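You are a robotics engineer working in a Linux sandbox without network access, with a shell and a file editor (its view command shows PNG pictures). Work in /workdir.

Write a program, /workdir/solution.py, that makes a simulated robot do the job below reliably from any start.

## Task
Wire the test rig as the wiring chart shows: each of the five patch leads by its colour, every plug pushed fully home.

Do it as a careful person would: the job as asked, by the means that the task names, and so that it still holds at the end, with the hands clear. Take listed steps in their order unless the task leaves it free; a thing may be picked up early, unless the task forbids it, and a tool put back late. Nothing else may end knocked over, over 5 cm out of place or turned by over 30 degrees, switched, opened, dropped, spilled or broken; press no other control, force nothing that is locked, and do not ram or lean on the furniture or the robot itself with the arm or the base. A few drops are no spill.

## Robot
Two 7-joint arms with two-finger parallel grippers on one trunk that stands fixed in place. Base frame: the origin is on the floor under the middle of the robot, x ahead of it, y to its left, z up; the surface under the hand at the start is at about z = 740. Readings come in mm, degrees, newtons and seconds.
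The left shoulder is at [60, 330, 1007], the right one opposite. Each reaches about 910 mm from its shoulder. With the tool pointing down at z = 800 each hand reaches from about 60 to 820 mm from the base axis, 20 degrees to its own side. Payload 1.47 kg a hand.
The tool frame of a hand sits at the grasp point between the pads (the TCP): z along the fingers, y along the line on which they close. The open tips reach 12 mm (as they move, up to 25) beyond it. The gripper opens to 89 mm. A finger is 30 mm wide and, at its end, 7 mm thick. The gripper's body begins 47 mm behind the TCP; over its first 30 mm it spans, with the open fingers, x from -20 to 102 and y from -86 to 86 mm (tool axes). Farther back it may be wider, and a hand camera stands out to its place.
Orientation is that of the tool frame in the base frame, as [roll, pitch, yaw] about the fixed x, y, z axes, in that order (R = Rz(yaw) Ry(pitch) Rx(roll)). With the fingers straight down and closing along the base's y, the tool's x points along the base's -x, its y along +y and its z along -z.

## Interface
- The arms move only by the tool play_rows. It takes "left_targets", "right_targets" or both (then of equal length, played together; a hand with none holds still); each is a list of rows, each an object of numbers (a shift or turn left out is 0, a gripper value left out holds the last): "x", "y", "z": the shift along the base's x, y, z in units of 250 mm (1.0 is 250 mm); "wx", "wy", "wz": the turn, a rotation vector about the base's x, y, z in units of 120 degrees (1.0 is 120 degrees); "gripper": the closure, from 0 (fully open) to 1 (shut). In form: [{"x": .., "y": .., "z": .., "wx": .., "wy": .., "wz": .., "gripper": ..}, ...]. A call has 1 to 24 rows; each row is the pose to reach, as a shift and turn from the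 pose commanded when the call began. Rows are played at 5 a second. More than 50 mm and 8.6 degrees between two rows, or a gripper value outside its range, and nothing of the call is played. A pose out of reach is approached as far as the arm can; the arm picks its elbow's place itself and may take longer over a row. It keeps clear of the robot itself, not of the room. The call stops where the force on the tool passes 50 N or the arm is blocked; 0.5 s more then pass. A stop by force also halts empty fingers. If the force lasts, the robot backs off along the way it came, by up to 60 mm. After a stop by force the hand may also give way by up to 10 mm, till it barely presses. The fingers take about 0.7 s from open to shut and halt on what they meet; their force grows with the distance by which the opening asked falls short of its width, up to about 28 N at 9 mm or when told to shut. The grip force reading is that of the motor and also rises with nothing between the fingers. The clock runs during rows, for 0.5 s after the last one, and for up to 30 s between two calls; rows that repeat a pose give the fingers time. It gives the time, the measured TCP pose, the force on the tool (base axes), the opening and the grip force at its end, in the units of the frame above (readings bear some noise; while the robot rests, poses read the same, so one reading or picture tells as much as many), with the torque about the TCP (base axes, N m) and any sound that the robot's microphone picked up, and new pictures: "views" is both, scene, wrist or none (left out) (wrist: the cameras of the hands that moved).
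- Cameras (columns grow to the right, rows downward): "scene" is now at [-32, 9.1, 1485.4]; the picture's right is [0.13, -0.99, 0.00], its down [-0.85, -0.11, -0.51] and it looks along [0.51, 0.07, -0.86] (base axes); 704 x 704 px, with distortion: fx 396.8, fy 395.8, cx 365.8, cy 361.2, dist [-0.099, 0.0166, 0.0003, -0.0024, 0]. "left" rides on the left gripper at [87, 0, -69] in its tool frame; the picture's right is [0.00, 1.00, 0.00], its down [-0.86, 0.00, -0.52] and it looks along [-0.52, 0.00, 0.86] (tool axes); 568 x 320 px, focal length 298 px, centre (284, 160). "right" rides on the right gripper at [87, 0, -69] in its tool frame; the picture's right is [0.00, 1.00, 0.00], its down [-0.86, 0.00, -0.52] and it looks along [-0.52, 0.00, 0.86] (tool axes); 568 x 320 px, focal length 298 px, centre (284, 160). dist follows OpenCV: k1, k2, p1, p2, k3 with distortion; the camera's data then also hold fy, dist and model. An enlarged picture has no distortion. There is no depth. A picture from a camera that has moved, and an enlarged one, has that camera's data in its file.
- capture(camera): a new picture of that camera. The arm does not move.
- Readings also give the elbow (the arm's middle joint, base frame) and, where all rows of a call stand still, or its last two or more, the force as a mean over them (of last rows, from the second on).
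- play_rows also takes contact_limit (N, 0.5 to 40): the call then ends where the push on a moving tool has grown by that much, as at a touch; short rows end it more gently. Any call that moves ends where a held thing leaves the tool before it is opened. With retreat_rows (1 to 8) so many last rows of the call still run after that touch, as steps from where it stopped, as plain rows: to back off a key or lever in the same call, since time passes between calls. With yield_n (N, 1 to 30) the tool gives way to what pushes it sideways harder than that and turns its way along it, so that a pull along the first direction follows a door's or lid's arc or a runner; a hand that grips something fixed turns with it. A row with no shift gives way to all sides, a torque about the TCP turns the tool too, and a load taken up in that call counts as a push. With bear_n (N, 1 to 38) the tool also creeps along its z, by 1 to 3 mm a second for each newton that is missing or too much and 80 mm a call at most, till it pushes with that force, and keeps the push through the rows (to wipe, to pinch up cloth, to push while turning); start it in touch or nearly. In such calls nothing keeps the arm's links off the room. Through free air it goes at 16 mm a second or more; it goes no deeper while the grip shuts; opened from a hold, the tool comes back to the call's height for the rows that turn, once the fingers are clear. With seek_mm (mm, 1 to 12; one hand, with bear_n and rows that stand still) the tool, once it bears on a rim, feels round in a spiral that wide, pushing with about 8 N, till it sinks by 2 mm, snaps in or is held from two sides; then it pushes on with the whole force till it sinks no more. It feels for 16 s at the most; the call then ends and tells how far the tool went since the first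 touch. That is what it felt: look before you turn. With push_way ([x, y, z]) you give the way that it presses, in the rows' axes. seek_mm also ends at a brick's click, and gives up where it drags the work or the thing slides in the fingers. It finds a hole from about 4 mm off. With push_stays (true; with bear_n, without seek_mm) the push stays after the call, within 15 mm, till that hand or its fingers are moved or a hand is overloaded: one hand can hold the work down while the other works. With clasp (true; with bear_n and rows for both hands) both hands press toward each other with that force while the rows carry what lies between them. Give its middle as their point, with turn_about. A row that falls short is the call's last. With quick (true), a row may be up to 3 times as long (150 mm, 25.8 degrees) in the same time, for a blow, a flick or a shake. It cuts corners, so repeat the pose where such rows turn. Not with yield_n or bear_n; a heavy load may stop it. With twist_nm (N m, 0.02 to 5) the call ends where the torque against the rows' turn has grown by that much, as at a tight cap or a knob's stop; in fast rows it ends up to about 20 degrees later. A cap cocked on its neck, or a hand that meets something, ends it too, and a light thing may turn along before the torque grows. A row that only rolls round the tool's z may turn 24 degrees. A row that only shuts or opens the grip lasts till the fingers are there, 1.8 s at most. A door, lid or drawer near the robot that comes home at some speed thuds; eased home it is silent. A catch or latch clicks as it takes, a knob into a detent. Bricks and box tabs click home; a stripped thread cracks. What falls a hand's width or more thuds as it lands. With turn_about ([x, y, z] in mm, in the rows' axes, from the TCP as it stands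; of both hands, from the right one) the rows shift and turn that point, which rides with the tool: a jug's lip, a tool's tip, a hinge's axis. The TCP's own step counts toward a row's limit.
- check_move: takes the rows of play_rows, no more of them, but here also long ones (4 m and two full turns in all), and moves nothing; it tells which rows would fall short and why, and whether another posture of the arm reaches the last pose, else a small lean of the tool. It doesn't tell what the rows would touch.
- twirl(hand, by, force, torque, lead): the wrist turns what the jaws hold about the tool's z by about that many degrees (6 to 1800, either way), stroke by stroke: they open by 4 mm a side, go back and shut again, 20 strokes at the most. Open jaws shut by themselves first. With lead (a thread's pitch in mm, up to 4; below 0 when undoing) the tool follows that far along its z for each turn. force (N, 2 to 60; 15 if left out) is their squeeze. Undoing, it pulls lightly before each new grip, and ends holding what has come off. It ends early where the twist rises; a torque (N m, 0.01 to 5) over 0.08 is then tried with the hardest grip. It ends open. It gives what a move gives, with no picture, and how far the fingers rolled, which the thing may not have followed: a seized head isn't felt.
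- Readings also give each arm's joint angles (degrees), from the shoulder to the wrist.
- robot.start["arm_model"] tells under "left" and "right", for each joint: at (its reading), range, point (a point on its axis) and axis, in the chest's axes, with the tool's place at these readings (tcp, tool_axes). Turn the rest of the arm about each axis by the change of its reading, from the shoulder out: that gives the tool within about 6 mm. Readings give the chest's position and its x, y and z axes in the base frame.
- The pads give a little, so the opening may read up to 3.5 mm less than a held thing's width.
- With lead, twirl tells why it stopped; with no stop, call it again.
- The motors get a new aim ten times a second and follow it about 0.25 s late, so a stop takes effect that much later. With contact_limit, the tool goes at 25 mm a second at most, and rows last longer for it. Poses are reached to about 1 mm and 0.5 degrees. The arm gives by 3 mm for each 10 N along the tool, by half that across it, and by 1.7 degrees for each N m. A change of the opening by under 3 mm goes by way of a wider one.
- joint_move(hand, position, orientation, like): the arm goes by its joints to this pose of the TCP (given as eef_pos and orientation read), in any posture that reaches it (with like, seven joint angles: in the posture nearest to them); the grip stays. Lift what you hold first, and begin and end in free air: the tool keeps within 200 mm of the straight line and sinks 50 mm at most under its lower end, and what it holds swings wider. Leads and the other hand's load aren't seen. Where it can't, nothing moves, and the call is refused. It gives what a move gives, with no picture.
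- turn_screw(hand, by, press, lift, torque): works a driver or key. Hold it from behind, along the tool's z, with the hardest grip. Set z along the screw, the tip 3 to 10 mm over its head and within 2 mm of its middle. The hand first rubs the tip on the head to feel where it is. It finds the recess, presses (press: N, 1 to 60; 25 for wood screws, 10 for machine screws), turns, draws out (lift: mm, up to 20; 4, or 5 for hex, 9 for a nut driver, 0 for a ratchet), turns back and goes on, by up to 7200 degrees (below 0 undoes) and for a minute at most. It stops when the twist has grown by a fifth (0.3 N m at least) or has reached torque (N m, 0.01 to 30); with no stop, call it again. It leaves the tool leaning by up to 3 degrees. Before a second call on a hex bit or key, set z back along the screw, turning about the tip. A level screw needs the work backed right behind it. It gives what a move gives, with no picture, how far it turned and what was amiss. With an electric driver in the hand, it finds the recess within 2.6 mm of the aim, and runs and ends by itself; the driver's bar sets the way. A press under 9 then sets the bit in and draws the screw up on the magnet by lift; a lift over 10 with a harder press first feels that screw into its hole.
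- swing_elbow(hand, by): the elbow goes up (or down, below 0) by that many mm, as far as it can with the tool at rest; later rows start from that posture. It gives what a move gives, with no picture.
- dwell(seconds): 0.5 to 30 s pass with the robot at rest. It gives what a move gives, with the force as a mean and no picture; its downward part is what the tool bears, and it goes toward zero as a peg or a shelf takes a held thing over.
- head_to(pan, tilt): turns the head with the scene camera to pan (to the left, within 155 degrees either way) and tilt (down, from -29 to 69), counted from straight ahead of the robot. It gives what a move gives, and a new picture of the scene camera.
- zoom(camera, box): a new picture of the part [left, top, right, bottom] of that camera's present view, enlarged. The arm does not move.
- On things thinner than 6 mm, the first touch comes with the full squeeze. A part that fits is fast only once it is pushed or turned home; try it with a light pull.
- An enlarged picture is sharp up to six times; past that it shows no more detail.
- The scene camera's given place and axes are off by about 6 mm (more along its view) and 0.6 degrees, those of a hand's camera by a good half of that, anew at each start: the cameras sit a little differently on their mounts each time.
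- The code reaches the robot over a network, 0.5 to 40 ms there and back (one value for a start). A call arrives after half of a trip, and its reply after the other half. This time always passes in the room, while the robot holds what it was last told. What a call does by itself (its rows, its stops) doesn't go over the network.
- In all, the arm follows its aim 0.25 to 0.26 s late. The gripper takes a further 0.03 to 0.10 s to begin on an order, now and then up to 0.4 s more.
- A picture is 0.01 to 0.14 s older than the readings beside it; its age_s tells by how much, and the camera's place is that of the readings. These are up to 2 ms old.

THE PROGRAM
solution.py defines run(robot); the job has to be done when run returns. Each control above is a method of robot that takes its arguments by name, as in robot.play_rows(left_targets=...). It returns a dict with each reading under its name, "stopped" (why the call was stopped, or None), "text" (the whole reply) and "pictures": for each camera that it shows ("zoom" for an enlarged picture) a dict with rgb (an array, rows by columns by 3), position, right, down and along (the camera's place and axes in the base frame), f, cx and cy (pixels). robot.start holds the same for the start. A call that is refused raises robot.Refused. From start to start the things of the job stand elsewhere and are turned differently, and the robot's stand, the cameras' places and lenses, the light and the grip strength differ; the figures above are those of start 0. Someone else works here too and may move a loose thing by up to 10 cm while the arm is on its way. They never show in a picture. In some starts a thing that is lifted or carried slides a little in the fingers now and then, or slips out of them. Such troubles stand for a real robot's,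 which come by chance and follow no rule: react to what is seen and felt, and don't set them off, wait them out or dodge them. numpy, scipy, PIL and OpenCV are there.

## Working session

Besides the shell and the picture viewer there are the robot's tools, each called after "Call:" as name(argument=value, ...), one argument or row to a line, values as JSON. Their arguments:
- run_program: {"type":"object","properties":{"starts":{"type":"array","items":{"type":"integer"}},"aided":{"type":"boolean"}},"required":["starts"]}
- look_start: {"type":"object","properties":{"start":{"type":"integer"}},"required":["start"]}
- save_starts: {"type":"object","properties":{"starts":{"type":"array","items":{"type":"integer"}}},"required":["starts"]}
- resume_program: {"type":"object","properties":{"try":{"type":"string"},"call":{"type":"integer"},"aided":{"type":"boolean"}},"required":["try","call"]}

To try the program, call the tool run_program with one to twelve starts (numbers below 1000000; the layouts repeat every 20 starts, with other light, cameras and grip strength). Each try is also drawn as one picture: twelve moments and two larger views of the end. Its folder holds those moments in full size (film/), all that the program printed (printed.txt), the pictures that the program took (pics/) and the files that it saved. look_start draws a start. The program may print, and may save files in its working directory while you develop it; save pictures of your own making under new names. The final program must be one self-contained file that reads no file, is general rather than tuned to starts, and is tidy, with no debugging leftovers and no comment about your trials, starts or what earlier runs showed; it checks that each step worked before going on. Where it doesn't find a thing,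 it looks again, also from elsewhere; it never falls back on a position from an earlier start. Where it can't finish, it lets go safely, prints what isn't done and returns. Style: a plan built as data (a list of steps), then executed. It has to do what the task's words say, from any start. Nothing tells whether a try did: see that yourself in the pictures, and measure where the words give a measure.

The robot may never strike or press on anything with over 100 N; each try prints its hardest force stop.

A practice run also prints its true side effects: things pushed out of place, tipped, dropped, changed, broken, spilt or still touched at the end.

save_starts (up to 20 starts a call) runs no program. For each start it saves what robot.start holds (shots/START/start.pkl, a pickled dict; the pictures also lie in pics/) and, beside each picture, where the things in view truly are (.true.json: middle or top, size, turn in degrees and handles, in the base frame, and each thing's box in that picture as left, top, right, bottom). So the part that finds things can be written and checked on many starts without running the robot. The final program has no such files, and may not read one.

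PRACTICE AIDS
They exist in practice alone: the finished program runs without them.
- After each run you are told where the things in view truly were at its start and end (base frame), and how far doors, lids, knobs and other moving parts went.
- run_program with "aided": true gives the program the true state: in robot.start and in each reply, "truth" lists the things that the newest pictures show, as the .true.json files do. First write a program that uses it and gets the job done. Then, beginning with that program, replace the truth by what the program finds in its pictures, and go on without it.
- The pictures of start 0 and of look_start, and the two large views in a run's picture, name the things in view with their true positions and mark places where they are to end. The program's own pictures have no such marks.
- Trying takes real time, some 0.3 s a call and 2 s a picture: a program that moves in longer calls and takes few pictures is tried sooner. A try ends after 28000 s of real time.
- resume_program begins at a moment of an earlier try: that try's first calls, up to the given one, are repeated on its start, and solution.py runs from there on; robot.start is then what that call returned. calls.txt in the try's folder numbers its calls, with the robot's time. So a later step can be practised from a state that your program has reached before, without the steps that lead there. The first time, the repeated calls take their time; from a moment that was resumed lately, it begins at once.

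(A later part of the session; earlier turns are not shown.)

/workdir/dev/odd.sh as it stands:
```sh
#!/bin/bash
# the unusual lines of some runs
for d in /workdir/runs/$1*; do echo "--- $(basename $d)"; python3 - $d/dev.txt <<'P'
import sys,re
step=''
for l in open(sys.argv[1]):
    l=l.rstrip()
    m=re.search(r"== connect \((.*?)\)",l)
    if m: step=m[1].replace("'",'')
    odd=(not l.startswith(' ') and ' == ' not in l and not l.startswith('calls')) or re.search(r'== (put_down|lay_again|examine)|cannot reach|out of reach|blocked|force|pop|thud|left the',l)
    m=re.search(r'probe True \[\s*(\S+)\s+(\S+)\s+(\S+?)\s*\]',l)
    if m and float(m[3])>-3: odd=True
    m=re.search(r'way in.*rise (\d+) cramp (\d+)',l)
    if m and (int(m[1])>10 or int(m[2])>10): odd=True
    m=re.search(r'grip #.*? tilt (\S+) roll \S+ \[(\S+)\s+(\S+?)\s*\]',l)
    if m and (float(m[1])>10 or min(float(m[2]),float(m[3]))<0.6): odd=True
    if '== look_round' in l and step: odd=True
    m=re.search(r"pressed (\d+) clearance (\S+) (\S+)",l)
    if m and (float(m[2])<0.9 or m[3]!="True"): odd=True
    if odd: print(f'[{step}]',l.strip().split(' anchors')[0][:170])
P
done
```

Call:
run_program(
  starts=[102,107,114,117,121,123,124,125,126,128,130,139],
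  aided=true,
)

```text
start 102: the program ran to its end; ended at 631 s after 439 calls; force stops 0; side effects: none; picture: runs/023_start102/film.png
truly, at the start (base frame, mm): red patch lead middle [401.0, 524.0, 748.0]; red banana plug middle [295.0, 538.0, 751.0], turned -87.0 degrees; red banana plug middle [297.0, 498.0, 751.0], turned -87.0 degrees; black patch lead middle [405.0, 448.0, 748.0]; black banana plug middle [299.0, 462.0, 751.0], turned -87.0 degrees; black banana plug middle [301.0, 422.0, 751.0], turned -87.0 degrees; green patch lead middle [409.0, 372.0, 748.0]; green banana plug middle [303.0, 386.0, 751.0], turned -87.0 degrees; green banana plug middle [305.0, 346.0, 751.0], turned -87.0 degrees; yellow patch lead middle [429.0, -198.0, 748.0]; yellow banana plug middle [326.0, -169.0, 751.0], turned -94.0 degrees; yellow banana plug middle [323.0, -209.0, 751.0], turned -95.0 degrees; blue patch lead middle [424.0, -273.0, 748.0]; blue banana plug middle [321.0, -245.0, 751.0], turned -94.0 degrees; blue banana plug middle [318.0, -285.0, 751.0], turned -95.0 degrees; first lead tray middle [373.0, 446.0, 744.0], turned -87.0 degrees
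truly, at the end (base frame, mm): red patch lead middle [404.0, 225.0, 852.0]; red banana plug middle [435.0, 142.0, 807.0], turned -73.0 degrees; red banana plug middle [399.0, 266.0, 827.0], turned -59.0 degrees; black patch lead middle [442.0, 183.0, 886.0]; black banana plug middle [400.0, 142.0, 807.0], turned 107.0 degrees; black banana plug middle [400.0, 218.0, 827.0], turned -59.0 degrees; green patch lead middle [383.0, 184.0, 872.0]; green banana plug middle [363.0, 241.0, 827.0], turned -44.0 degrees; green banana plug middle [365.0, 105.0, 807.0], turned 16.0 degrees; yellow patch lead middle [462.0, -22.0, 884.0]; yellow banana plug middle [437.0, 50.0, 807.0], turned -179.0 degrees; yellow banana plug middle [406.0, -70.0, 807.0], turned -90.0 degrees; blue patch lead middle [416.0, 3.0, 890.0]; blue banana plug middle [384.0, 49.0, 807.0], turned 180.0 degrees; blue banana plug middle [368.0, -19.0, 807.0], turned -90.0 degrees; white banana plug middle [315.0, -321.0, 751.0], turned -94.0 degrees
connect red BRIDGE DC +: no loose red plug was within reach
connect red BRIDGE DC +: the red plug has slid too far in the fingers
All five leads are connected.
calls 384 pictures 85 cpu 100

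start 107: the program ran to its end; ended at 515 s after 369 calls; force stops 0; side effects: none; picture: runs/023_start107/film.png
truly, at the start (base frame, mm): red patch lead middle [420.0, 381.0, 748.0]; red banana plug middle [314.0, 384.0, 751.0], turned -81.0 degrees; red banana plug middle [320.0, 345.0, 751.0], turned -81.0 degrees; black patch lead middle [432.0, 305.0, 748.0]; black banana plug middle [325.0, 309.0, 751.0], turned -81.0 degrees; black banana plug middle [331.0, 270.0, 751.0], turned -81.0 degrees; green patch lead middle [443.0, 230.0, 748.0]; green banana plug middle [337.0, 234.0, 751.0], turned -81.0 degrees; green banana plug middle [343.0, 194.0, 751.0], turned -81.0 degrees; yellow patch lead middle [428.0, -381.0, 748.0]; yellow banana plug middle [337.0, -324.0, 751.0], turned -111.0 degrees; yellow banana plug middle [323.0, -362.0, 751.0], turned -111.0 degrees; blue patch lead middle [401.0, -452.0, 748.0]; blue banana plug middle [310.0, -395.0, 751.0], turned -111.0 degrees; blue banana plug middle [296.0, -433.0, 751.0], turned -111.0 degrees; test rig middle [418.0, -66.0, 783.0], turned -90.0 degrees
truly, at the end (base frame, mm): red patch lead middle [446.0, 42.0, 909.0]; red banana plug middle [440.0, -18.0, 807.0], turned 90.0 degrees; red banana plug middle [406.0, 106.0, 827.0], turned -91.0 degrees; black patch lead middle [454.0, 21.0, 881.0]; black banana plug middle [405.0, -18.0, 807.0], turned -180.0 degrees; black banana plug middle [406.0, 58.0, 827.0], turned -90.0 degrees; green patch lead middle [409.0, 15.0, 871.0]; green banana plug middle [370.0, 82.0, 827.0], turned -90.0 degrees; green banana plug middle [370.0, -54.0, 807.0], turned 0.0 degrees; yellow patch lead middle [464.0, -189.0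, 863.0]; yellow banana plug middle [440.0, -110.0, 807.0], turned 179.0 degrees; yellow banana plug middle [407.0, -230.0, 807.0], turned -121.0 degrees; blue patch lead middle [418.0, -165.0, 885.0]; blue banana plug middle [388.0, -109.0, 807.0], turned 165.0 degrees; blue banana plug middle [369.0, -177.0, 807.0], turned -121.0 degrees; second lead tray middle [371.0, -440.0, 744.0], turned -111.0 degrees
connect blue LOAD COM: the plug left the fingers
All five leads are connected.
calls 320 pictures 76 cpu 86

start 114: the program ran to its end; ended at 543 s after 394 calls; force stops 0; side effects: none; picture: runs/023_start114/film.png
truly, at the start (base frame, mm): red patch lead middle [438.0, 358.0, 748.0]; red banana plug middle [335.0, 383.0, 751.0], turned -93.0 degrees; red banana plug middle [333.0, 344.0, 751.0], turned -93.0 degrees; black patch lead middle [435.0, 282.0, 748.0]; black banana plug middle [331.0, 308.0, 751.0], turned -93.0 degrees; black banana plug middle [329.0, 268.0, 751.0], turned -93.0 degrees; green patch lead middle [431.0, 206.0, 748.0]; green banana plug middle [327.0, 232.0, 751.0], turned -93.0 degrees; green banana plug middle [325.0, 192.0, 751.0], turned -93.0 degrees; yellow patch lead middle [442.0, -361.0, 748.0]; yellow banana plug middle [343.0, -322.0, 751.0], turned -100.0 degrees; yellow banana plug middle [335.0, -361.0, 751.0], turned -101.0 degrees; blue patch lead middle [428.0, -436.0, 748.0]; blue banana plug middle [329.0, -397.0, 751.0], turned -100.0 degrees; blue banana plug middle [321.0, -436.0, 751.0], turned -101.0 degrees; test rig middle [409.0, -64.0, 783.0], turned -91.0 degrees
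truly, at the end (base frame, mm): red patch lead middle [443.0, 43.0, 905.0]; red banana plug middle [432.0, -17.0, 807.0], turned 90.0 degrees; red banana plug middle [399.0, 108.0, 827.0], turned -91.0 degrees; black patch lead middle [441.0, 22.0, 875.0]; black banana plug middle [396.0, -16.0, 807.0], turned 90.0 degrees; black banana plug middle [398.0, 60.0, 827.0], turned -90.0 degrees; green patch lead middle [403.0, 18.0, 892.0]; green banana plug middle [363.0, 84.0, 827.0], turned -90.0 degrees; green banana plug middle [361.0, -52.0, 807.0], turned 1.0 degrees; yellow patch lead middle [454.0, -189.0, 863.0]; yellow banana plug middle [430.0, -109.0, 807.0], turned 179.0 degrees; yellow banana plug middle [397.0, -228.0, 807.0], turned -121.0 degrees; blue patch lead middle [408.0, -162.0, 888.0]; blue banana plug middle [379.0, -108.0, 807.0], turned 179.0 degrees; blue banana plug middle [360.0, -176.0, 807.0], turned -121.0 degrees; white banana plug middle [315.0, -471.0, 751.0], turned -100.0 degrees
connect black BRIDGE DC -: the black plug has to be laid down afresh
All five leads are connected.
calls 344 pictures 78 cpu 92

start 117: the program ran to its end; ended at 514 s after 357 calls; force stops 0; side effects: none; picture: runs/023_start117/film.png
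truly, at the start (base frame, mm): red patch lead middle [460.0, 315.0, 748.0]; red banana plug middle [354.0, 332.0, 751.0], turned -88.0 degrees; red banana plug middle [356.0, 292.0, 751.0], turned -88.0 degrees; black patch lead middle [463.0, 239.0, 748.0]; black banana plug middle [357.0, 256.0, 751.0], turned -88.0 degrees; black banana plug middle [358.0, 216.0, 751.0], turned -88.0 degrees; green patch lead middle [465.0, 163.0, 748.0]; green banana plug middle [360.0, 180.0, 751.0], turned -88.0 degrees; green banana plug middle [361.0, 140.0, 751.0], turned -88.0 degrees; yellow patch lead middle [452.0, -380.0, 748.0]; yellow banana plug middle [348.0, -359.0, 751.0], turned -90.0 degrees; yellow banana plug middle [347.0, -399.0, 751.0], turned -90.0 degrees; blue patch lead middle [452.0, -456.0, 748.0]; blue banana plug middle [347.0, -435.0, 751.0], turned -90.0 degrees; blue banana plug middle [347.0, -475.0, 751.0], turned -90.0 degrees; first lead tray middle [431.0, 238.0, 744.0], turned -88.0 degrees
truly, at the end (base frame, mm): red patch lead middle [507.0, 5.0, 888.0]; red banana plug middle [482.0, -65.0, 807.0], turned 179.0 degrees; red banana plug middle [451.0, 60.0, 827.0], turned -92.0 degrees; black patch lead middle [495.0, -24.0, 875.0]; black banana plug middle [447.0, -64.0, 807.0], turned 89.0 degrees; black banana plug middle [450.0, 12.0, 827.0], turned -91.0 degrees; green patch lead middle [453.0, -30.0, 895.0]; green banana plug middle [414.0, 37.0, 827.0], turned -92.0 degrees; green banana plug middle [411.0, -99.0, 807.0], turned -16.0 degrees; yellow patch lead middle [502.0, -229.0, 883.0]; yellow banana plug middle [480.0, -157.0, 807.0], turned -92.0 degrees; yellow banana plug middle [446.0, -276.0, 807.0], turned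 -121.0 degrees; blue patch lead middle [462.0, -211.0, 872.0]; blue banana plug middle [428.0, -156.0, 807.0], turned 164.0 degrees; blue banana plug middle [409.0, -223.0, 807.0], turned -122.0 degrees; white banana plug middle [347.0, -511.0, 751.0], turned -90.0 degrees
All five leads are connected.
calls 310 pictures 70 cpu 82

start 121: the program ran to its end; ended at 674 s after 469 calls; force stops 0; side effects: none; picture: runs/023_start121/film.png
truly, at the start (base frame, mm): red patch lead middle [407.0, 428.0, 748.0]; red banana plug middle [301.0, 442.0, 751.0], turned -86.0 degrees; red banana plug middle [303.0, 402.0, 751.0], turned -87.0 degrees; black patch lead middle [411.0, 352.0, 748.0]; black banana plug middle [305.0, 366.0, 751.0], turned -86.0 degrees; black banana plug middle [308.0, 326.0, 751.0], turned -87.0 degrees; green patch lead middle [416.0, 276.0, 748.0]; green banana plug middle [310.0, 290.0, 751.0], turned -86.0 degrees; green banana plug middle [312.0, 250.0, 751.0], turned -87.0 degrees; yellow patch lead middle [434.0, -299.0, 748.0]; yellow banana plug middle [334.0, -264.0, 751.0], turned -98.0 degrees; yellow banana plug middle [328.0, -303.0, 751.0], turned -99.0 degrees; blue patch lead middle [423.0, -374.0, 748.0]; blue banana plug middle [322.0, -339.0, 751.0], turned -98.0 degrees; blue banana plug middle [317.0, -378.0, 751.0], turned -99.0 degrees; test rig middle [420.0, -10.0, 783.0], turned -90.0 degrees
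truly, at the end (base frame, mm): red patch lead middle [423.0, 117.0, 855.0]; red banana plug middle [442.0, 38.0, 807.0], turned -179.0 degrees; red banana plug middle [408.0, 162.0, 827.0], turned -74.0 degrees; black patch lead middle [449.0, 75.0, 897.0]; black banana plug middle [407.0, 38.0, 807.0], turned 91.0 degrees; black banana plug middle [408.0, 114.0, 827.0], turned -90.0 degrees; green patch lead middle [391.0, 89.0, 871.0]; green banana plug middle [372.0, 138.0, 827.0], turned -75.0 degrees; green banana plug middle [372.0, 1.0, 807.0], turned 91.0 degrees; yellow patch lead middle [468.0, -130.0, 875.0]; yellow banana plug middle [442.0, -54.0, 807.0], turned -180.0 degrees; yellow banana plug middle [410.0, -174.0, 807.0], turned -106.0 degrees; blue patch lead middle [421.0, -105.0, 889.0]; blue banana plug middle [390.0, -54.0, 807.0], turned 180.0 degrees; blue banana plug middle [372.0, -122.0, 807.0], turned -105.0 degrees; white banana plug middle [311.0, -414.0, 751.0], turned -98.0 degrees
connect red BRIDGE DC +: the red plug has to be laid down afresh
All five leads are connected.
calls 411 pictures 95 cpu 123

start 123: the program ran to its end; ended at 500 s after 344 calls; force stops 0; side effects: none; picture: runs/023_start123/film.png
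truly, at the start (base frame, mm): red patch lead middle [467.0, 414.0, 748.0]; red banana plug middle [362.0, 433.0, 751.0], turned -90.0 degrees; red banana plug middle [363.0, 393.0, 751.0], turned -90.0 degrees; black patch lead middle [468.0, 337.0, 748.0]; black banana plug middle [363.0, 357.0, 751.0], turned -90.0 degrees; black banana plug middle [363.0, 317.0, 751.0], turned -90.0 degrees; green patch lead middle [469.0, 261.0, 748.0]; green banana plug middle [363.0, 281.0, 751.0], turned -90.0 degrees; green banana plug middle [364.0, 241.0, 751.0], turned -90.0 degrees; yellow patch lead middle [484.0, -291.0, 748.0]; yellow banana plug middle [381.0, -262.0, 751.0], turned -95.0 degrees; yellow banana plug middle [378.0, -302.0, 751.0], turned -95.0 degrees; blue patch lead middle [477.0, -366.0, 748.0]; blue banana plug middle [375.0, -337.0, 751.0], turned -95.0 degrees; blue banana plug middle [371.0, -377.0, 751.0], turned -95.0 degrees; test rig middle [470.0, -10.0, 783.0], turned -90.0 degrees
truly, at the end (base frame, mm): red patch lead middle [504.0, 100.0, 904.0]; red banana plug middle [492.0, 38.0, 807.0], turned 90.0 degrees; red banana plug middle [458.0, 162.0, 827.0], turned -90.0 degrees; black patch lead middle [505.0, 78.0, 881.0]; black banana plug middle [457.0, 38.0, 807.0], turned -180.0 degrees; black banana plug middle [458.0, 114.0, 827.0], turned -91.0 degrees; green patch lead middle [433.0, 86.0, 864.0]; green banana plug middle [422.0, 138.0, 827.0], turned -75.0 degrees; green banana plug middle [422.0, 2.0, 807.0], turned 91.0 degrees; yellow patch lead middle [518.0, -127.0, 880.0]; yellow banana plug middle [492.0, -54.0, 807.0], turned 180.0 degrees; yellow banana plug middle [460.0, -174.0, 807.0], turned -90.0 degrees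; blue patch lead middle [474.0, -100.0, 887.0]; blue banana plug middle [440.0, -54.0, 807.0], turned 179.0 degrees; blue banana plug middle [422.0, -122.0, 807.0], turned -90.0 degrees; white banana plug middle [368.0, -413.0, 751.0], turned -95.0 degrees
All five leads are connected.
calls 299 pictures 70 cpu 83

start 124: the program ran to its end; ended at 507 s after 339 calls; force stops 0; side effects: none; picture: runs/023_start124/film.png
truly, at the start (base frame, mm): red patch lead middle [483.0, 464.0, 748.0]; red banana plug middle [379.0, 487.0, 751.0], turned -92.0 degrees; red banana plug middle [378.0, 447.0, 751.0], turned -92.0 degrees; black patch lead middle [481.0, 388.0, 748.0]; black banana plug middle [376.0, 411.0, 751.0], turned -92.0 degrees; black banana plug middle [375.0, 371.0, 751.0], turned -92.0 degrees; green patch lead middle [479.0, 312.0, 748.0]; green banana plug middle [374.0, 335.0, 751.0], turned -92.0 degrees; green banana plug middle [373.0, 295.0, 751.0], turned -92.0 degrees; yellow patch lead middle [476.0, -244.0, 748.0]; yellow banana plug middle [373.0, -217.0, 751.0], turned -94.0 degrees; yellow banana plug middle [370.0, -256.0, 751.0], turned -94.0 degrees; blue patch lead middle [470.0, -320.0, 748.0]; blue banana plug middle [367.0, -292.0, 751.0], turned -94.0 degrees; blue banana plug middle [364.0, -332.0, 751.0], turned -94.0 degrees; test rig middle [470.0, 40.0, 783.0], turned -90.0 degrees
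truly, at the end (base frame, mm): red patch lead middle [509.0, 156.0, 898.0]; red banana plug middle [492.0, 88.0, 807.0], turned 90.0 degrees; red banana plug middle [458.0, 212.0, 827.0], turned -75.0 degrees; black patch lead middle [504.0, 128.0, 881.0]; black banana plug middle [457.0, 88.0, 807.0], turned -180.0 degrees; black banana plug middle [458.0, 164.0, 827.0], turned -90.0 degrees; green patch lead middle [445.0, 127.0, 863.0]; green banana plug middle [422.0, 188.0, 827.0], turned -75.0 degrees; green banana plug middle [422.0, 52.0, 807.0], turned 0.0 degrees; yellow patch lead middle [518.0, -77.0, 879.0]; yellow banana plug middle [492.0, -4.0, 807.0], turned 179.0 degrees; yellow banana plug middle [460.0, -124.0, 807.0], turned -90.0 degrees; blue patch lead middle [472.0, -51.0, 890.0]; blue banana plug middle [440.0, -4.0, 807.0], turned 179.0 degrees; blue banana plug middle [422.0, -72.0, 807.0], turned -90.0 degrees; white banana plug middle [361.0, -368.0, 751.0], turned -94.0 degrees
All five leads are connected.
calls 294 pictures 70 cpu 85

start 125: the program ran to its end; ended at 482 s after 344 calls; force stops 0; side effects: none; picture: runs/023_start125/film.png
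truly, at the start (base frame, mm): red patch lead middle [424.0, 427.0, 748.0]; red banana plug middle [318.0, 438.0, 751.0], turned -85.0 degrees; red banana plug middle [321.0, 398.0, 751.0], turned -86.0 degrees; black patch lead middle [431.0, 351.0, 748.0]; black banana plug middle [324.0, 362.0, 751.0], turned -85.0 degrees; black banana plug middle [327.0, 322.0, 751.0], turned -86.0 degrees; green patch lead middle [437.0, 275.0, 748.0]; green banana plug middle [330.0, 286.0, 751.0], turned -85.0 degrees; green banana plug middle [334.0, 247.0, 751.0], turned -86.0 degrees; yellow patch lead middle [429.0, -283.0, 748.0]; yellow banana plug middle [324.0, -263.0, 751.0], turned -90.0 degrees; yellow banana plug middle [324.0, -303.0, 751.0], turned -90.0 degrees; blue patch lead middle [429.0, -359.0, 748.0]; blue banana plug middle [324.0, -339.0, 751.0], turned -90.0 degrees; blue banana plug middle [324.0, -379.0, 751.0], turned -90.0 degrees; first lead tray middle [399.0, 348.0, 744.0], turned -85.0 degrees
truly, at the end (base frame, mm): red patch lead middle [461.0, 108.0, 894.0]; red banana plug middle [442.0, 38.0, 807.0], turned 90.0 degrees; red banana plug middle [408.0, 162.0, 827.0], turned -75.0 degrees; black patch lead middle [454.0, 78.0, 883.0]; black banana plug middle [407.0, 38.0, 807.0], turned -179.0 degrees; black banana plug middle [408.0, 114.0, 827.0], turned -90.0 degrees; green patch lead middle [392.0, 83.0, 863.0]; green banana plug middle [372.0, 138.0, 827.0], turned -75.0 degrees; green banana plug middle [372.0, 2.0, 807.0], turned 0.0 degrees; yellow patch lead middle [468.0, -131.0, 871.0]; yellow banana plug middle [442.0, -54.0, 807.0], turned -180.0 degrees; yellow banana plug middle [410.0, -174.0, 807.0], turned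 -105.0 degrees; blue patch lead middle [422.0, -104.0, 887.0]; blue banana plug middle [390.0, -54.0, 807.0], turned 180.0 degrees; blue banana plug middle [372.0, -122.0, 807.0], turned -106.0 degrees; white banana plug middle [324.0, -415.0, 751.0], turned -90.0 degrees
All five leads are connected.
calls 299 pictures 72 cpu 85

start 126: the program ran to its end; ended at 832 s after 578 calls; force stops 0; side effects: none; picture: runs/023_start126/film.png
truly, at the start (base frame, mm): red patch lead middle [396.0, 431.0, 748.0]; red banana plug middle [289.0, 438.0, 751.0], turned -83.0 degrees; red banana plug middle [294.0, 399.0, 751.0], turned -83.0 degrees; black patch lead middle [405.0, 355.0, 748.0]; black banana plug middle [298.0, 363.0, 751.0], turned -83.0 degrees; black banana plug middle [303.0, 323.0, 751.0], turned -83.0 degrees; green patch lead middle [414.0, 280.0, 748.0]; green banana plug middle [307.0, 287.0, 751.0], turned -83.0 degrees; green banana plug middle [312.0, 248.0, 751.0], turned -83.0 degrees; yellow patch lead middle [429.0, -290.0, 748.0]; yellow banana plug middle [325.0, -267.0, 751.0], turned -91.0 degrees; yellow banana plug middle [324.0, -307.0, 751.0], turned -92.0 degrees; blue patch lead middle [427.0, -366.0, 748.0]; blue banana plug middle [323.0, -343.0, 751.0], turned -91.0 degrees; blue banana plug middle [322.0, -383.0, 751.0], turned -92.0 degrees; test rig middle [415.0, -13.0, 783.0], turned -88.0 degrees
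truly, at the end (base frame, mm): red patch lead middle [449.0, 102.0, 900.0]; red banana plug middle [435.0, 36.0, 807.0], turned 94.0 degrees; red banana plug middle [396.0, 158.0, 827.0], turned -73.0 degrees; black patch lead middle [443.0, 77.0, 875.0]; black banana plug middle [400.0, 34.0, 807.0], turned 93.0 degrees; black banana plug middle [398.0, 110.0, 827.0], turned -88.0 degrees; green patch lead middle [407.0, 72.0, 885.0]; green banana plug middle [361.0, 132.0, 827.0], turned -72.0 degrees; green banana plug middle [367.0, -3.0, 807.0], turned 4.0 degrees; yellow patch lead middle [468.0, -132.0, 870.0]; yellow banana plug middle [439.0, -56.0, 807.0], turned -178.0 degrees; yellow banana plug middle [412.0, -178.0, 807.0], turned -103.0 degrees; blue patch lead middle [423.0, -106.0, 886.0]; blue banana plug middle [387.0, -58.0, 807.0], turned -178.0 degrees; blue banana plug middle [372.0, -127.0, 807.0], turned -103.0 degrees; white banana plug middle [321.0, -419.0, 751.0], turned -91.0 degrees
connect black BRIDGE DC -: the black plug has to be laid down afresh
connect black BRIDGE DC -: no loose black plug was within reach
connect black BRIDGE DC -: the black plug has to be laid down afresh
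connect black BRIDGE DC -: no loose black plug was within reach
All five leads are connected.
calls 497 pictures 119 cpu 159

start 128: the program ran to its end; ended at 619 s after 423 calls; force stops 0; side effects: none; picture: runs/023_start128/film.png
truly, at the start (base frame, mm): red patch lead middle [462.0, 461.0, 748.0]; red banana plug middle [357.0, 481.0, 751.0], turned -90.0 degrees; red banana plug middle [357.0, 441.0, 751.0], turned -90.0 degrees; black patch lead middle [462.0, 385.0, 748.0]; black banana plug middle [357.0, 405.0, 751.0], turned -90.0 degrees; black banana plug middle [357.0, 365.0, 751.0], turned -90.0 degrees; green patch lead middle [462.0, 309.0, 748.0]; green banana plug middle [357.0, 329.0, 751.0], turned -90.0 degrees; green banana plug middle [357.0, 289.0, 751.0], turned -90.0 degrees; yellow patch lead middle [461.0, -252.0, 748.0]; yellow banana plug middle [362.0, -212.0, 751.0], turned -101.0 degrees; yellow banana plug middle [355.0, -252.0, 751.0], turned -101.0 degrees; blue patch lead middle [447.0, -327.0, 748.0]; blue banana plug middle [348.0, -287.0, 751.0], turned -101.0 degrees; blue banana plug middle [340.0, -326.0, 751.0], turned -101.0 degrees; first lead tray middle [430.0, 385.0, 744.0], turned -90.0 degrees
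truly, at the end (base frame, mm): red patch lead middle [497.0, 159.0, 895.0]; red banana plug middle [480.0, 93.0, 807.0], turned 92.0 degrees; red banana plug middle [444.0, 217.0, 827.0], turned -74.0 degrees; black patch lead middle [489.0, 134.0, 874.0]; black banana plug middle [445.0, 92.0, 807.0], turned 91.0 degrees; black banana plug middle [445.0, 168.0, 827.0], turned -89.0 degrees; green patch lead middle [432.0, 133.0, 866.0]; green banana plug middle [409.0, 192.0, 827.0], turned -74.0 degrees; green banana plug middle [410.0, 56.0, 807.0], turned 1.0 degrees; yellow patch lead middle [504.0, -66.0, 888.0]; yellow banana plug middle [481.0, 1.0, 807.0], turned -90.0 degrees; yellow banana plug middle [450.0, -119.0, 807.0], turned -89.0 degrees; blue patch lead middle [460.0, -46.0, 891.0]; blue banana plug middle [429.0, 0.0, 807.0], turned -180.0 degrees; blue banana plug middle [412.0, -68.0, 807.0], turned -90.0 degrees; second lead tray middle [416.0, -321.0, 744.0], turned -101.0 degrees
connect black BRIDGE DC -: the black plug has to be laid down afresh
connect black BRIDGE DC -: the left hand strays from its way
All five leads are connected.
calls 367 pictures 95 cpu 108

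start 130: the program ran to its end; ended at 495 s after 353 calls; force stops 0; side effects: none; picture: runs/023_start130/film.png
truly, at the start (base frame, mm): red patch lead middle [439.0, 361.0, 748.0]; red banana plug middle [336.0, 386.0, 751.0], turned -93.0 degrees; red banana plug middle [334.0, 346.0, 751.0], turned -93.0 degrees; black patch lead middle [436.0, 285.0, 748.0]; black banana plug middle [332.0, 310.0, 751.0], turned -93.0 degrees; black banana plug middle [330.0, 270.0, 751.0], turned -93.0 degrees; green patch lead middle [432.0, 209.0, 748.0]; green banana plug middle [328.0, 234.0, 751.0], turned -93.0 degrees; green banana plug middle [326.0, 194.0, 751.0], turned -93.0 degrees; yellow patch lead middle [360.0, -336.0, 748.0]; yellow banana plug middle [255.0, -319.0, 751.0], turned -88.0 degrees; yellow banana plug middle [256.0, -359.0, 751.0], turned -88.0 degrees; blue patch lead middle [363.0, -412.0, 748.0]; blue banana plug middle [257.0, -395.0, 751.0], turned -88.0 degrees; blue banana plug middle [258.0, -435.0, 751.0], turned -88.0 degrees; test rig middle [420.0, -60.0, 783.0], turned -90.0 degrees
truly, at the end (base frame, mm): red patch lead middle [444.0, 45.0, 911.0]; red banana plug middle [442.0, -12.0, 807.0], turned 90.0 degrees; red banana plug middle [408.0, 112.0, 827.0], turned -91.0 degrees; black patch lead middle [454.0, 31.0, 877.0]; black banana plug middle [407.0, -12.0, 807.0], turned 179.0 degrees; black banana plug middle [408.0, 64.0, 827.0], turned -90.0 degrees; green patch lead middle [415.0, 24.0, 886.0]; green banana plug middle [372.0, 88.0, 827.0], turned -90.0 degrees; green banana plug middle [372.0, -48.0, 807.0], turned 0.0 degrees; yellow patch lead middle [460.0, -177.0, 892.0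]; yellow banana plug middle [442.0, -104.0, 807.0], turned -90.0 degrees; yellow banana plug middle [410.0, -224.0, 807.0], turned -121.0 degrees; blue patch lead middle [421.0, -154.0, 889.0]; blue banana plug middle [390.0, -104.0, 807.0], turned -180.0 degrees; blue banana plug middle [372.0, -172.0, 807.0], turned -105.0 degrees; second lead tray middle [331.0, -413.0, 744.0], turned -88.0 degrees
All five leads are connected.
calls 308 pictures 70 cpu 83

start 139: the program ran to its end; ended at 482 s after 337 calls; force stops 0; side effects: none; picture: runs/023_start139/film.png
truly, at the start (base frame, mm): red patch lead middle [412.0, 427.0, 748.0]; red banana plug middle [306.0, 443.0, 751.0], turned -88.0 degrees; red banana plug middle [307.0, 403.0, 751.0], turned -88.0 degrees; black patch lead middle [414.0, 350.0, 748.0]; black banana plug middle [309.0, 367.0, 751.0], turned -88.0 degrees; black banana plug middle [310.0, 327.0, 751.0], turned -88.0 degrees; green patch lead middle [416.0, 274.0, 748.0]; green banana plug middle [311.0, 291.0, 751.0], turned -88.0 degrees; green banana plug middle [312.0, 251.0, 751.0], turned -88.0 degrees; yellow patch lead middle [423.0, -302.0, 748.0]; yellow banana plug middle [323.0, -266.0, 751.0], turned -99.0 degrees; yellow banana plug middle [317.0, -305.0, 751.0], turned -99.0 degrees; blue patch lead middle [411.0, -377.0, 748.0]; blue banana plug middle [311.0, -341.0, 751.0], turned -99.0 degrees; blue banana plug middle [305.0, -380.0, 751.0], turned -99.0 degrees; first lead tray middle [382.0, 350.0, 744.0], turned -88.0 degrees
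truly, at the end (base frame, mm): red patch lead middle [420.0, 117.0, 859.0]; red banana plug middle [434.0, 33.0, 807.0], turned 179.0 degrees; red banana plug middle [401.0, 157.0, 827.0], turned -74.0 degrees; black patch lead middle [436.0, 66.0, 859.0]; black banana plug middle [399.0, 33.0, 807.0], turned 179.0 degrees; black banana plug middle [400.0, 109.0, 827.0], turned -91.0 degrees; green patch lead middle [407.0, 71.0, 886.0]; green banana plug middle [365.0, 134.0, 827.0], turned -74.0 degrees; green banana plug middle [363.0, -2.0, 807.0], turned 0.0 degrees; yellow patch lead middle [439.0, -116.0, 840.0]; yellow banana plug middle [433.0, -59.0, 807.0], turned -91.0 degrees; yellow banana plug middle [399.0, -179.0, 807.0], turned -106.0 degrees; blue patch lead middle [412.0, -109.0, 888.0]; blue banana plug middle [381.0, -58.0, 807.0], turned 178.0 degrees; blue banana plug middle [362.0, -126.0, 807.0], turned -106.0 degrees; white banana plug middle [299.0, -416.0, 751.0], turned -99.0 degrees
All five leads are connected.
calls 292 pictures 70 cpu 85
```

```bash
cd /workdir; dev/odd.sh 023
```

```text
--- 023_start102
[red, BRIDGE DC +] 206.0 call 130 == lay_again ('red', 'SUPPLY +') cpu 28
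[red, BRIDGE DC +] 206.0 call 130 == examine ('SUPPLY +',) cpu 28
[red, BRIDGE DC +] 225.9 l n7 [384.3, 255.4, 870.0, 34.0, -0.2, -29.1] F [-0.2, 0.7, -0.9] w 13.0 27.5 q [23, -27, -1, 165, -47, 34, -86] el 1296 heard: pop
[red, BRIDGE DC +] connect red BRIDGE DC +: no loose red plug was within reach
[red, BRIDGE DC +] connect red BRIDGE DC +: the red plug has slid too far in the fingers
[red, BRIDGE DC +] 282.2 call 178 == put_down ('left',) cpu 35
[red, BRIDGE DC +] 299.7 call 186 == look_round () cpu 35
[green, BRIDGE EARTH] All five leads are connected.
--- 023_start107
[blue, LOAD COM] 325.5 r n22 [296.8, -440.4, 871.0, -16.4, 0.2, 45.3] F [-0.8, 0.6, 0.8] w 0.0 23.0 q [82, -49, -94, 126, -32, 103, -148] el 1196 stopped in row 10 (right hand): the held 
[blue, LOAD COM] connect blue LOAD COM: the plug left the fingers
[blue, LOAD COM] 331.8 call 206 == look_round () cpu 51
[green, BRIDGE EARTH] All five leads are connected.
--- 023_start114
[yellow, LOAD 10 OHM] probe True [ 1.1  0.6 -0.8]
[black, BRIDGE DC -] connect black BRIDGE DC -: the black plug has to be laid down afresh
[black, BRIDGE DC -] 294.7 call 188 == put_down ('left',) cpu 48
[black, BRIDGE DC -] 312.4 call 196 == look_round () cpu 48
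[black, BRIDGE DC -] cannot reach right [116.0, -373.0, 990.0, 0.0, 0.0, 10.0]
[black, BRIDGE DC -] cannot reach right [102.0, -564.0, 990.0, 0.0, 0.0, 10.0]
[green, BRIDGE EARTH] All five leads are connected.
--- 023_start117
[black, BRIDGE DC -] grip #43 c[448.2, -64.9, 840.3] psi -146 tilt 1.1 roll 37 [0.48 0.71] true [([447.0, -65.0, 840.0], 114.0, 1)] held [-8.2 -0.6 27.6] slant 60.8
[green, BRIDGE EARTH] cannot reach left [393.0, -99.0, 827.0, -1.0, 0.0, -45.0]
[green, BRIDGE EARTH] cannot reach left [393.0, -104.0, 827.0, 14.0, -0.0, -45.0]
[green, BRIDGE EARTH] All five leads are connected.
--- 023_start121
[red, BRIDGE DC +] connect red BRIDGE DC +: the red plug has to be laid down afresh
[red, BRIDGE DC +] 219.6 call 140 == put_down ('left',) cpu 29
[red, BRIDGE DC +] 239.1 call 149 == look_round () cpu 29
[black, BRIDGE DC -] 335.9 call 210 == look_round () cpu 51
[black, BRIDGE DC -] cannot reach right [116.0, -374.0, 990.0, 0.0, 0.0, 10.0]
[black, BRIDGE DC -] cannot reach right [117.0, -298.0, 990.0, 0.0, 0.0, 10.0]
[green, BRIDGE EARTH] All five leads are connected.
--- 023_start123
[green, BRIDGE EARTH] All five leads are connected.
--- 023_start124
[green, SUPPLY EARTH] 412.3 r n14 [352.8, -255.6, 1030.9, -0.7, -0.3, -17.3] F [0.0, 0.2, 1.3] w 24.0 0.1 q [175, 53, -163, 151, 12, 64, -175] el 1222 right hand out of reach, approached as fa
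[green, BRIDGE EARTH] All five leads are connected.
--- 023_start125
[blue, LOAD COM] probe True [ 1.  -0.2 -0.9]
[green, BRIDGE EARTH] All five leads are connected.
--- 023_start126
[black, BRIDGE DC -] connect black BRIDGE DC -: the black plug has to be laid down afresh
[black, BRIDGE DC -] 278.0 call 172 == put_down ('left',) cpu 43
[black, BRIDGE DC -] 296.5 call 180 == look_round () cpu 43
[black, BRIDGE DC -] cannot reach right [101.0, -360.0, 990.0, 0.0, 0.0, 10.0]
[black, BRIDGE DC -] cannot reach right [119.0, -290.0, 990.0, 0.0, 0.0, 10.0]
[black, BRIDGE DC -] cannot reach left [117.0, 239.0, 990.0, 0.0, 0.0, 10.0]
[black, BRIDGE DC -] cannot reach left [70.0, 304.0, 990.0, 0.0, 0.0, 10.0]
[black, BRIDGE DC -] 370.9 call 228 == lay_again ('black', 'SUPPLY -') cpu 80
[black, BRIDGE DC -] 370.9 call 228 == examine ('SUPPLY -',) cpu 80
[black, BRIDGE DC -] 408.3 l n7 [379.6, 110.3, 871.4, 1.2, 0.4, -28.8] F [-1.0, 0.0, -0.2] w 13.2 27.9 q [59, -17, -21, 157, -58, 28, -91] el 1302 heard: pop
[black, BRIDGE DC -] connect black BRIDGE DC -: no loose black plug was within reach
[black, BRIDGE DC -] connect black BRIDGE DC -: the black plug has to be laid down afresh
[black, BRIDGE DC -] 458.8 call 275 == put_down ('left',) cpu 87
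[black, BRIDGE DC -] 476.6 call 283 == look_round () cpu 87
[black, BRIDGE DC -] cannot reach right [101.0, -360.0, 990.0, 0.0, 0.0, 10.0]
[black, BRIDGE DC -] cannot reach right [119.0, -290.0, 990.0, 0.0, 0.0, 10.0]
[black, BRIDGE DC -] cannot reach left [117.0, 239.0, 990.0, 0.0, 0.0, 10.0]
[black, BRIDGE DC -] cannot reach left [70.0, 304.0, 990.0, 0.0, 0.0, 10.0]
[black, BRIDGE DC -] 551.4 call 331 == lay_again ('black', 'SUPPLY -') cpu 112
[black, BRIDGE DC -] 551.4 call 331 == examine ('SUPPLY -',) cpu 112
[black, BRIDGE DC -] 575.4 l n7 [379.4, 109.3, 872.3, 3.6, 0.5, -29.3] F [-0.1, 0.9, 0.3] w 13.3 28.5 q [64, -17, -25, 156, -60, 31, -87] el 1300 heard: pop
[black, BRIDGE DC -] connect black BRIDGE DC -: no loose black plug was within reach
[blue, LOAD COM] 644.5 call 385 == look_round () cpu 122
[green, SUPPLY EARTH] pressed 20 clearance 0.1 True
[green, BRIDGE EARTH] All five leads are connected.
--- 023_start128
[red, BRIDGE DC +] 190.3 call 116 == look_round () cpu 33
[black, BRIDGE DC -] connect black BRIDGE DC -: the black plug has to be laid down afresh
[black, BRIDGE DC -] 313.6 call 181 == put_down ('left',) cpu 53
[black, BRIDGE DC -] 332.0 call 189 == look_round () cpu 53
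[black, BRIDGE DC -] connect black BRIDGE DC -: the left hand strays from its way
[black, BRIDGE DC -] 380.6 call 223 == look_round () cpu 62
[green, BRIDGE EARTH] All five leads are connected.
--- 023_start130
[green, BRIDGE EARTH] All five leads are connected.
--- 023_start139
[green, BRIDGE EARTH] All five leads are connected.
```

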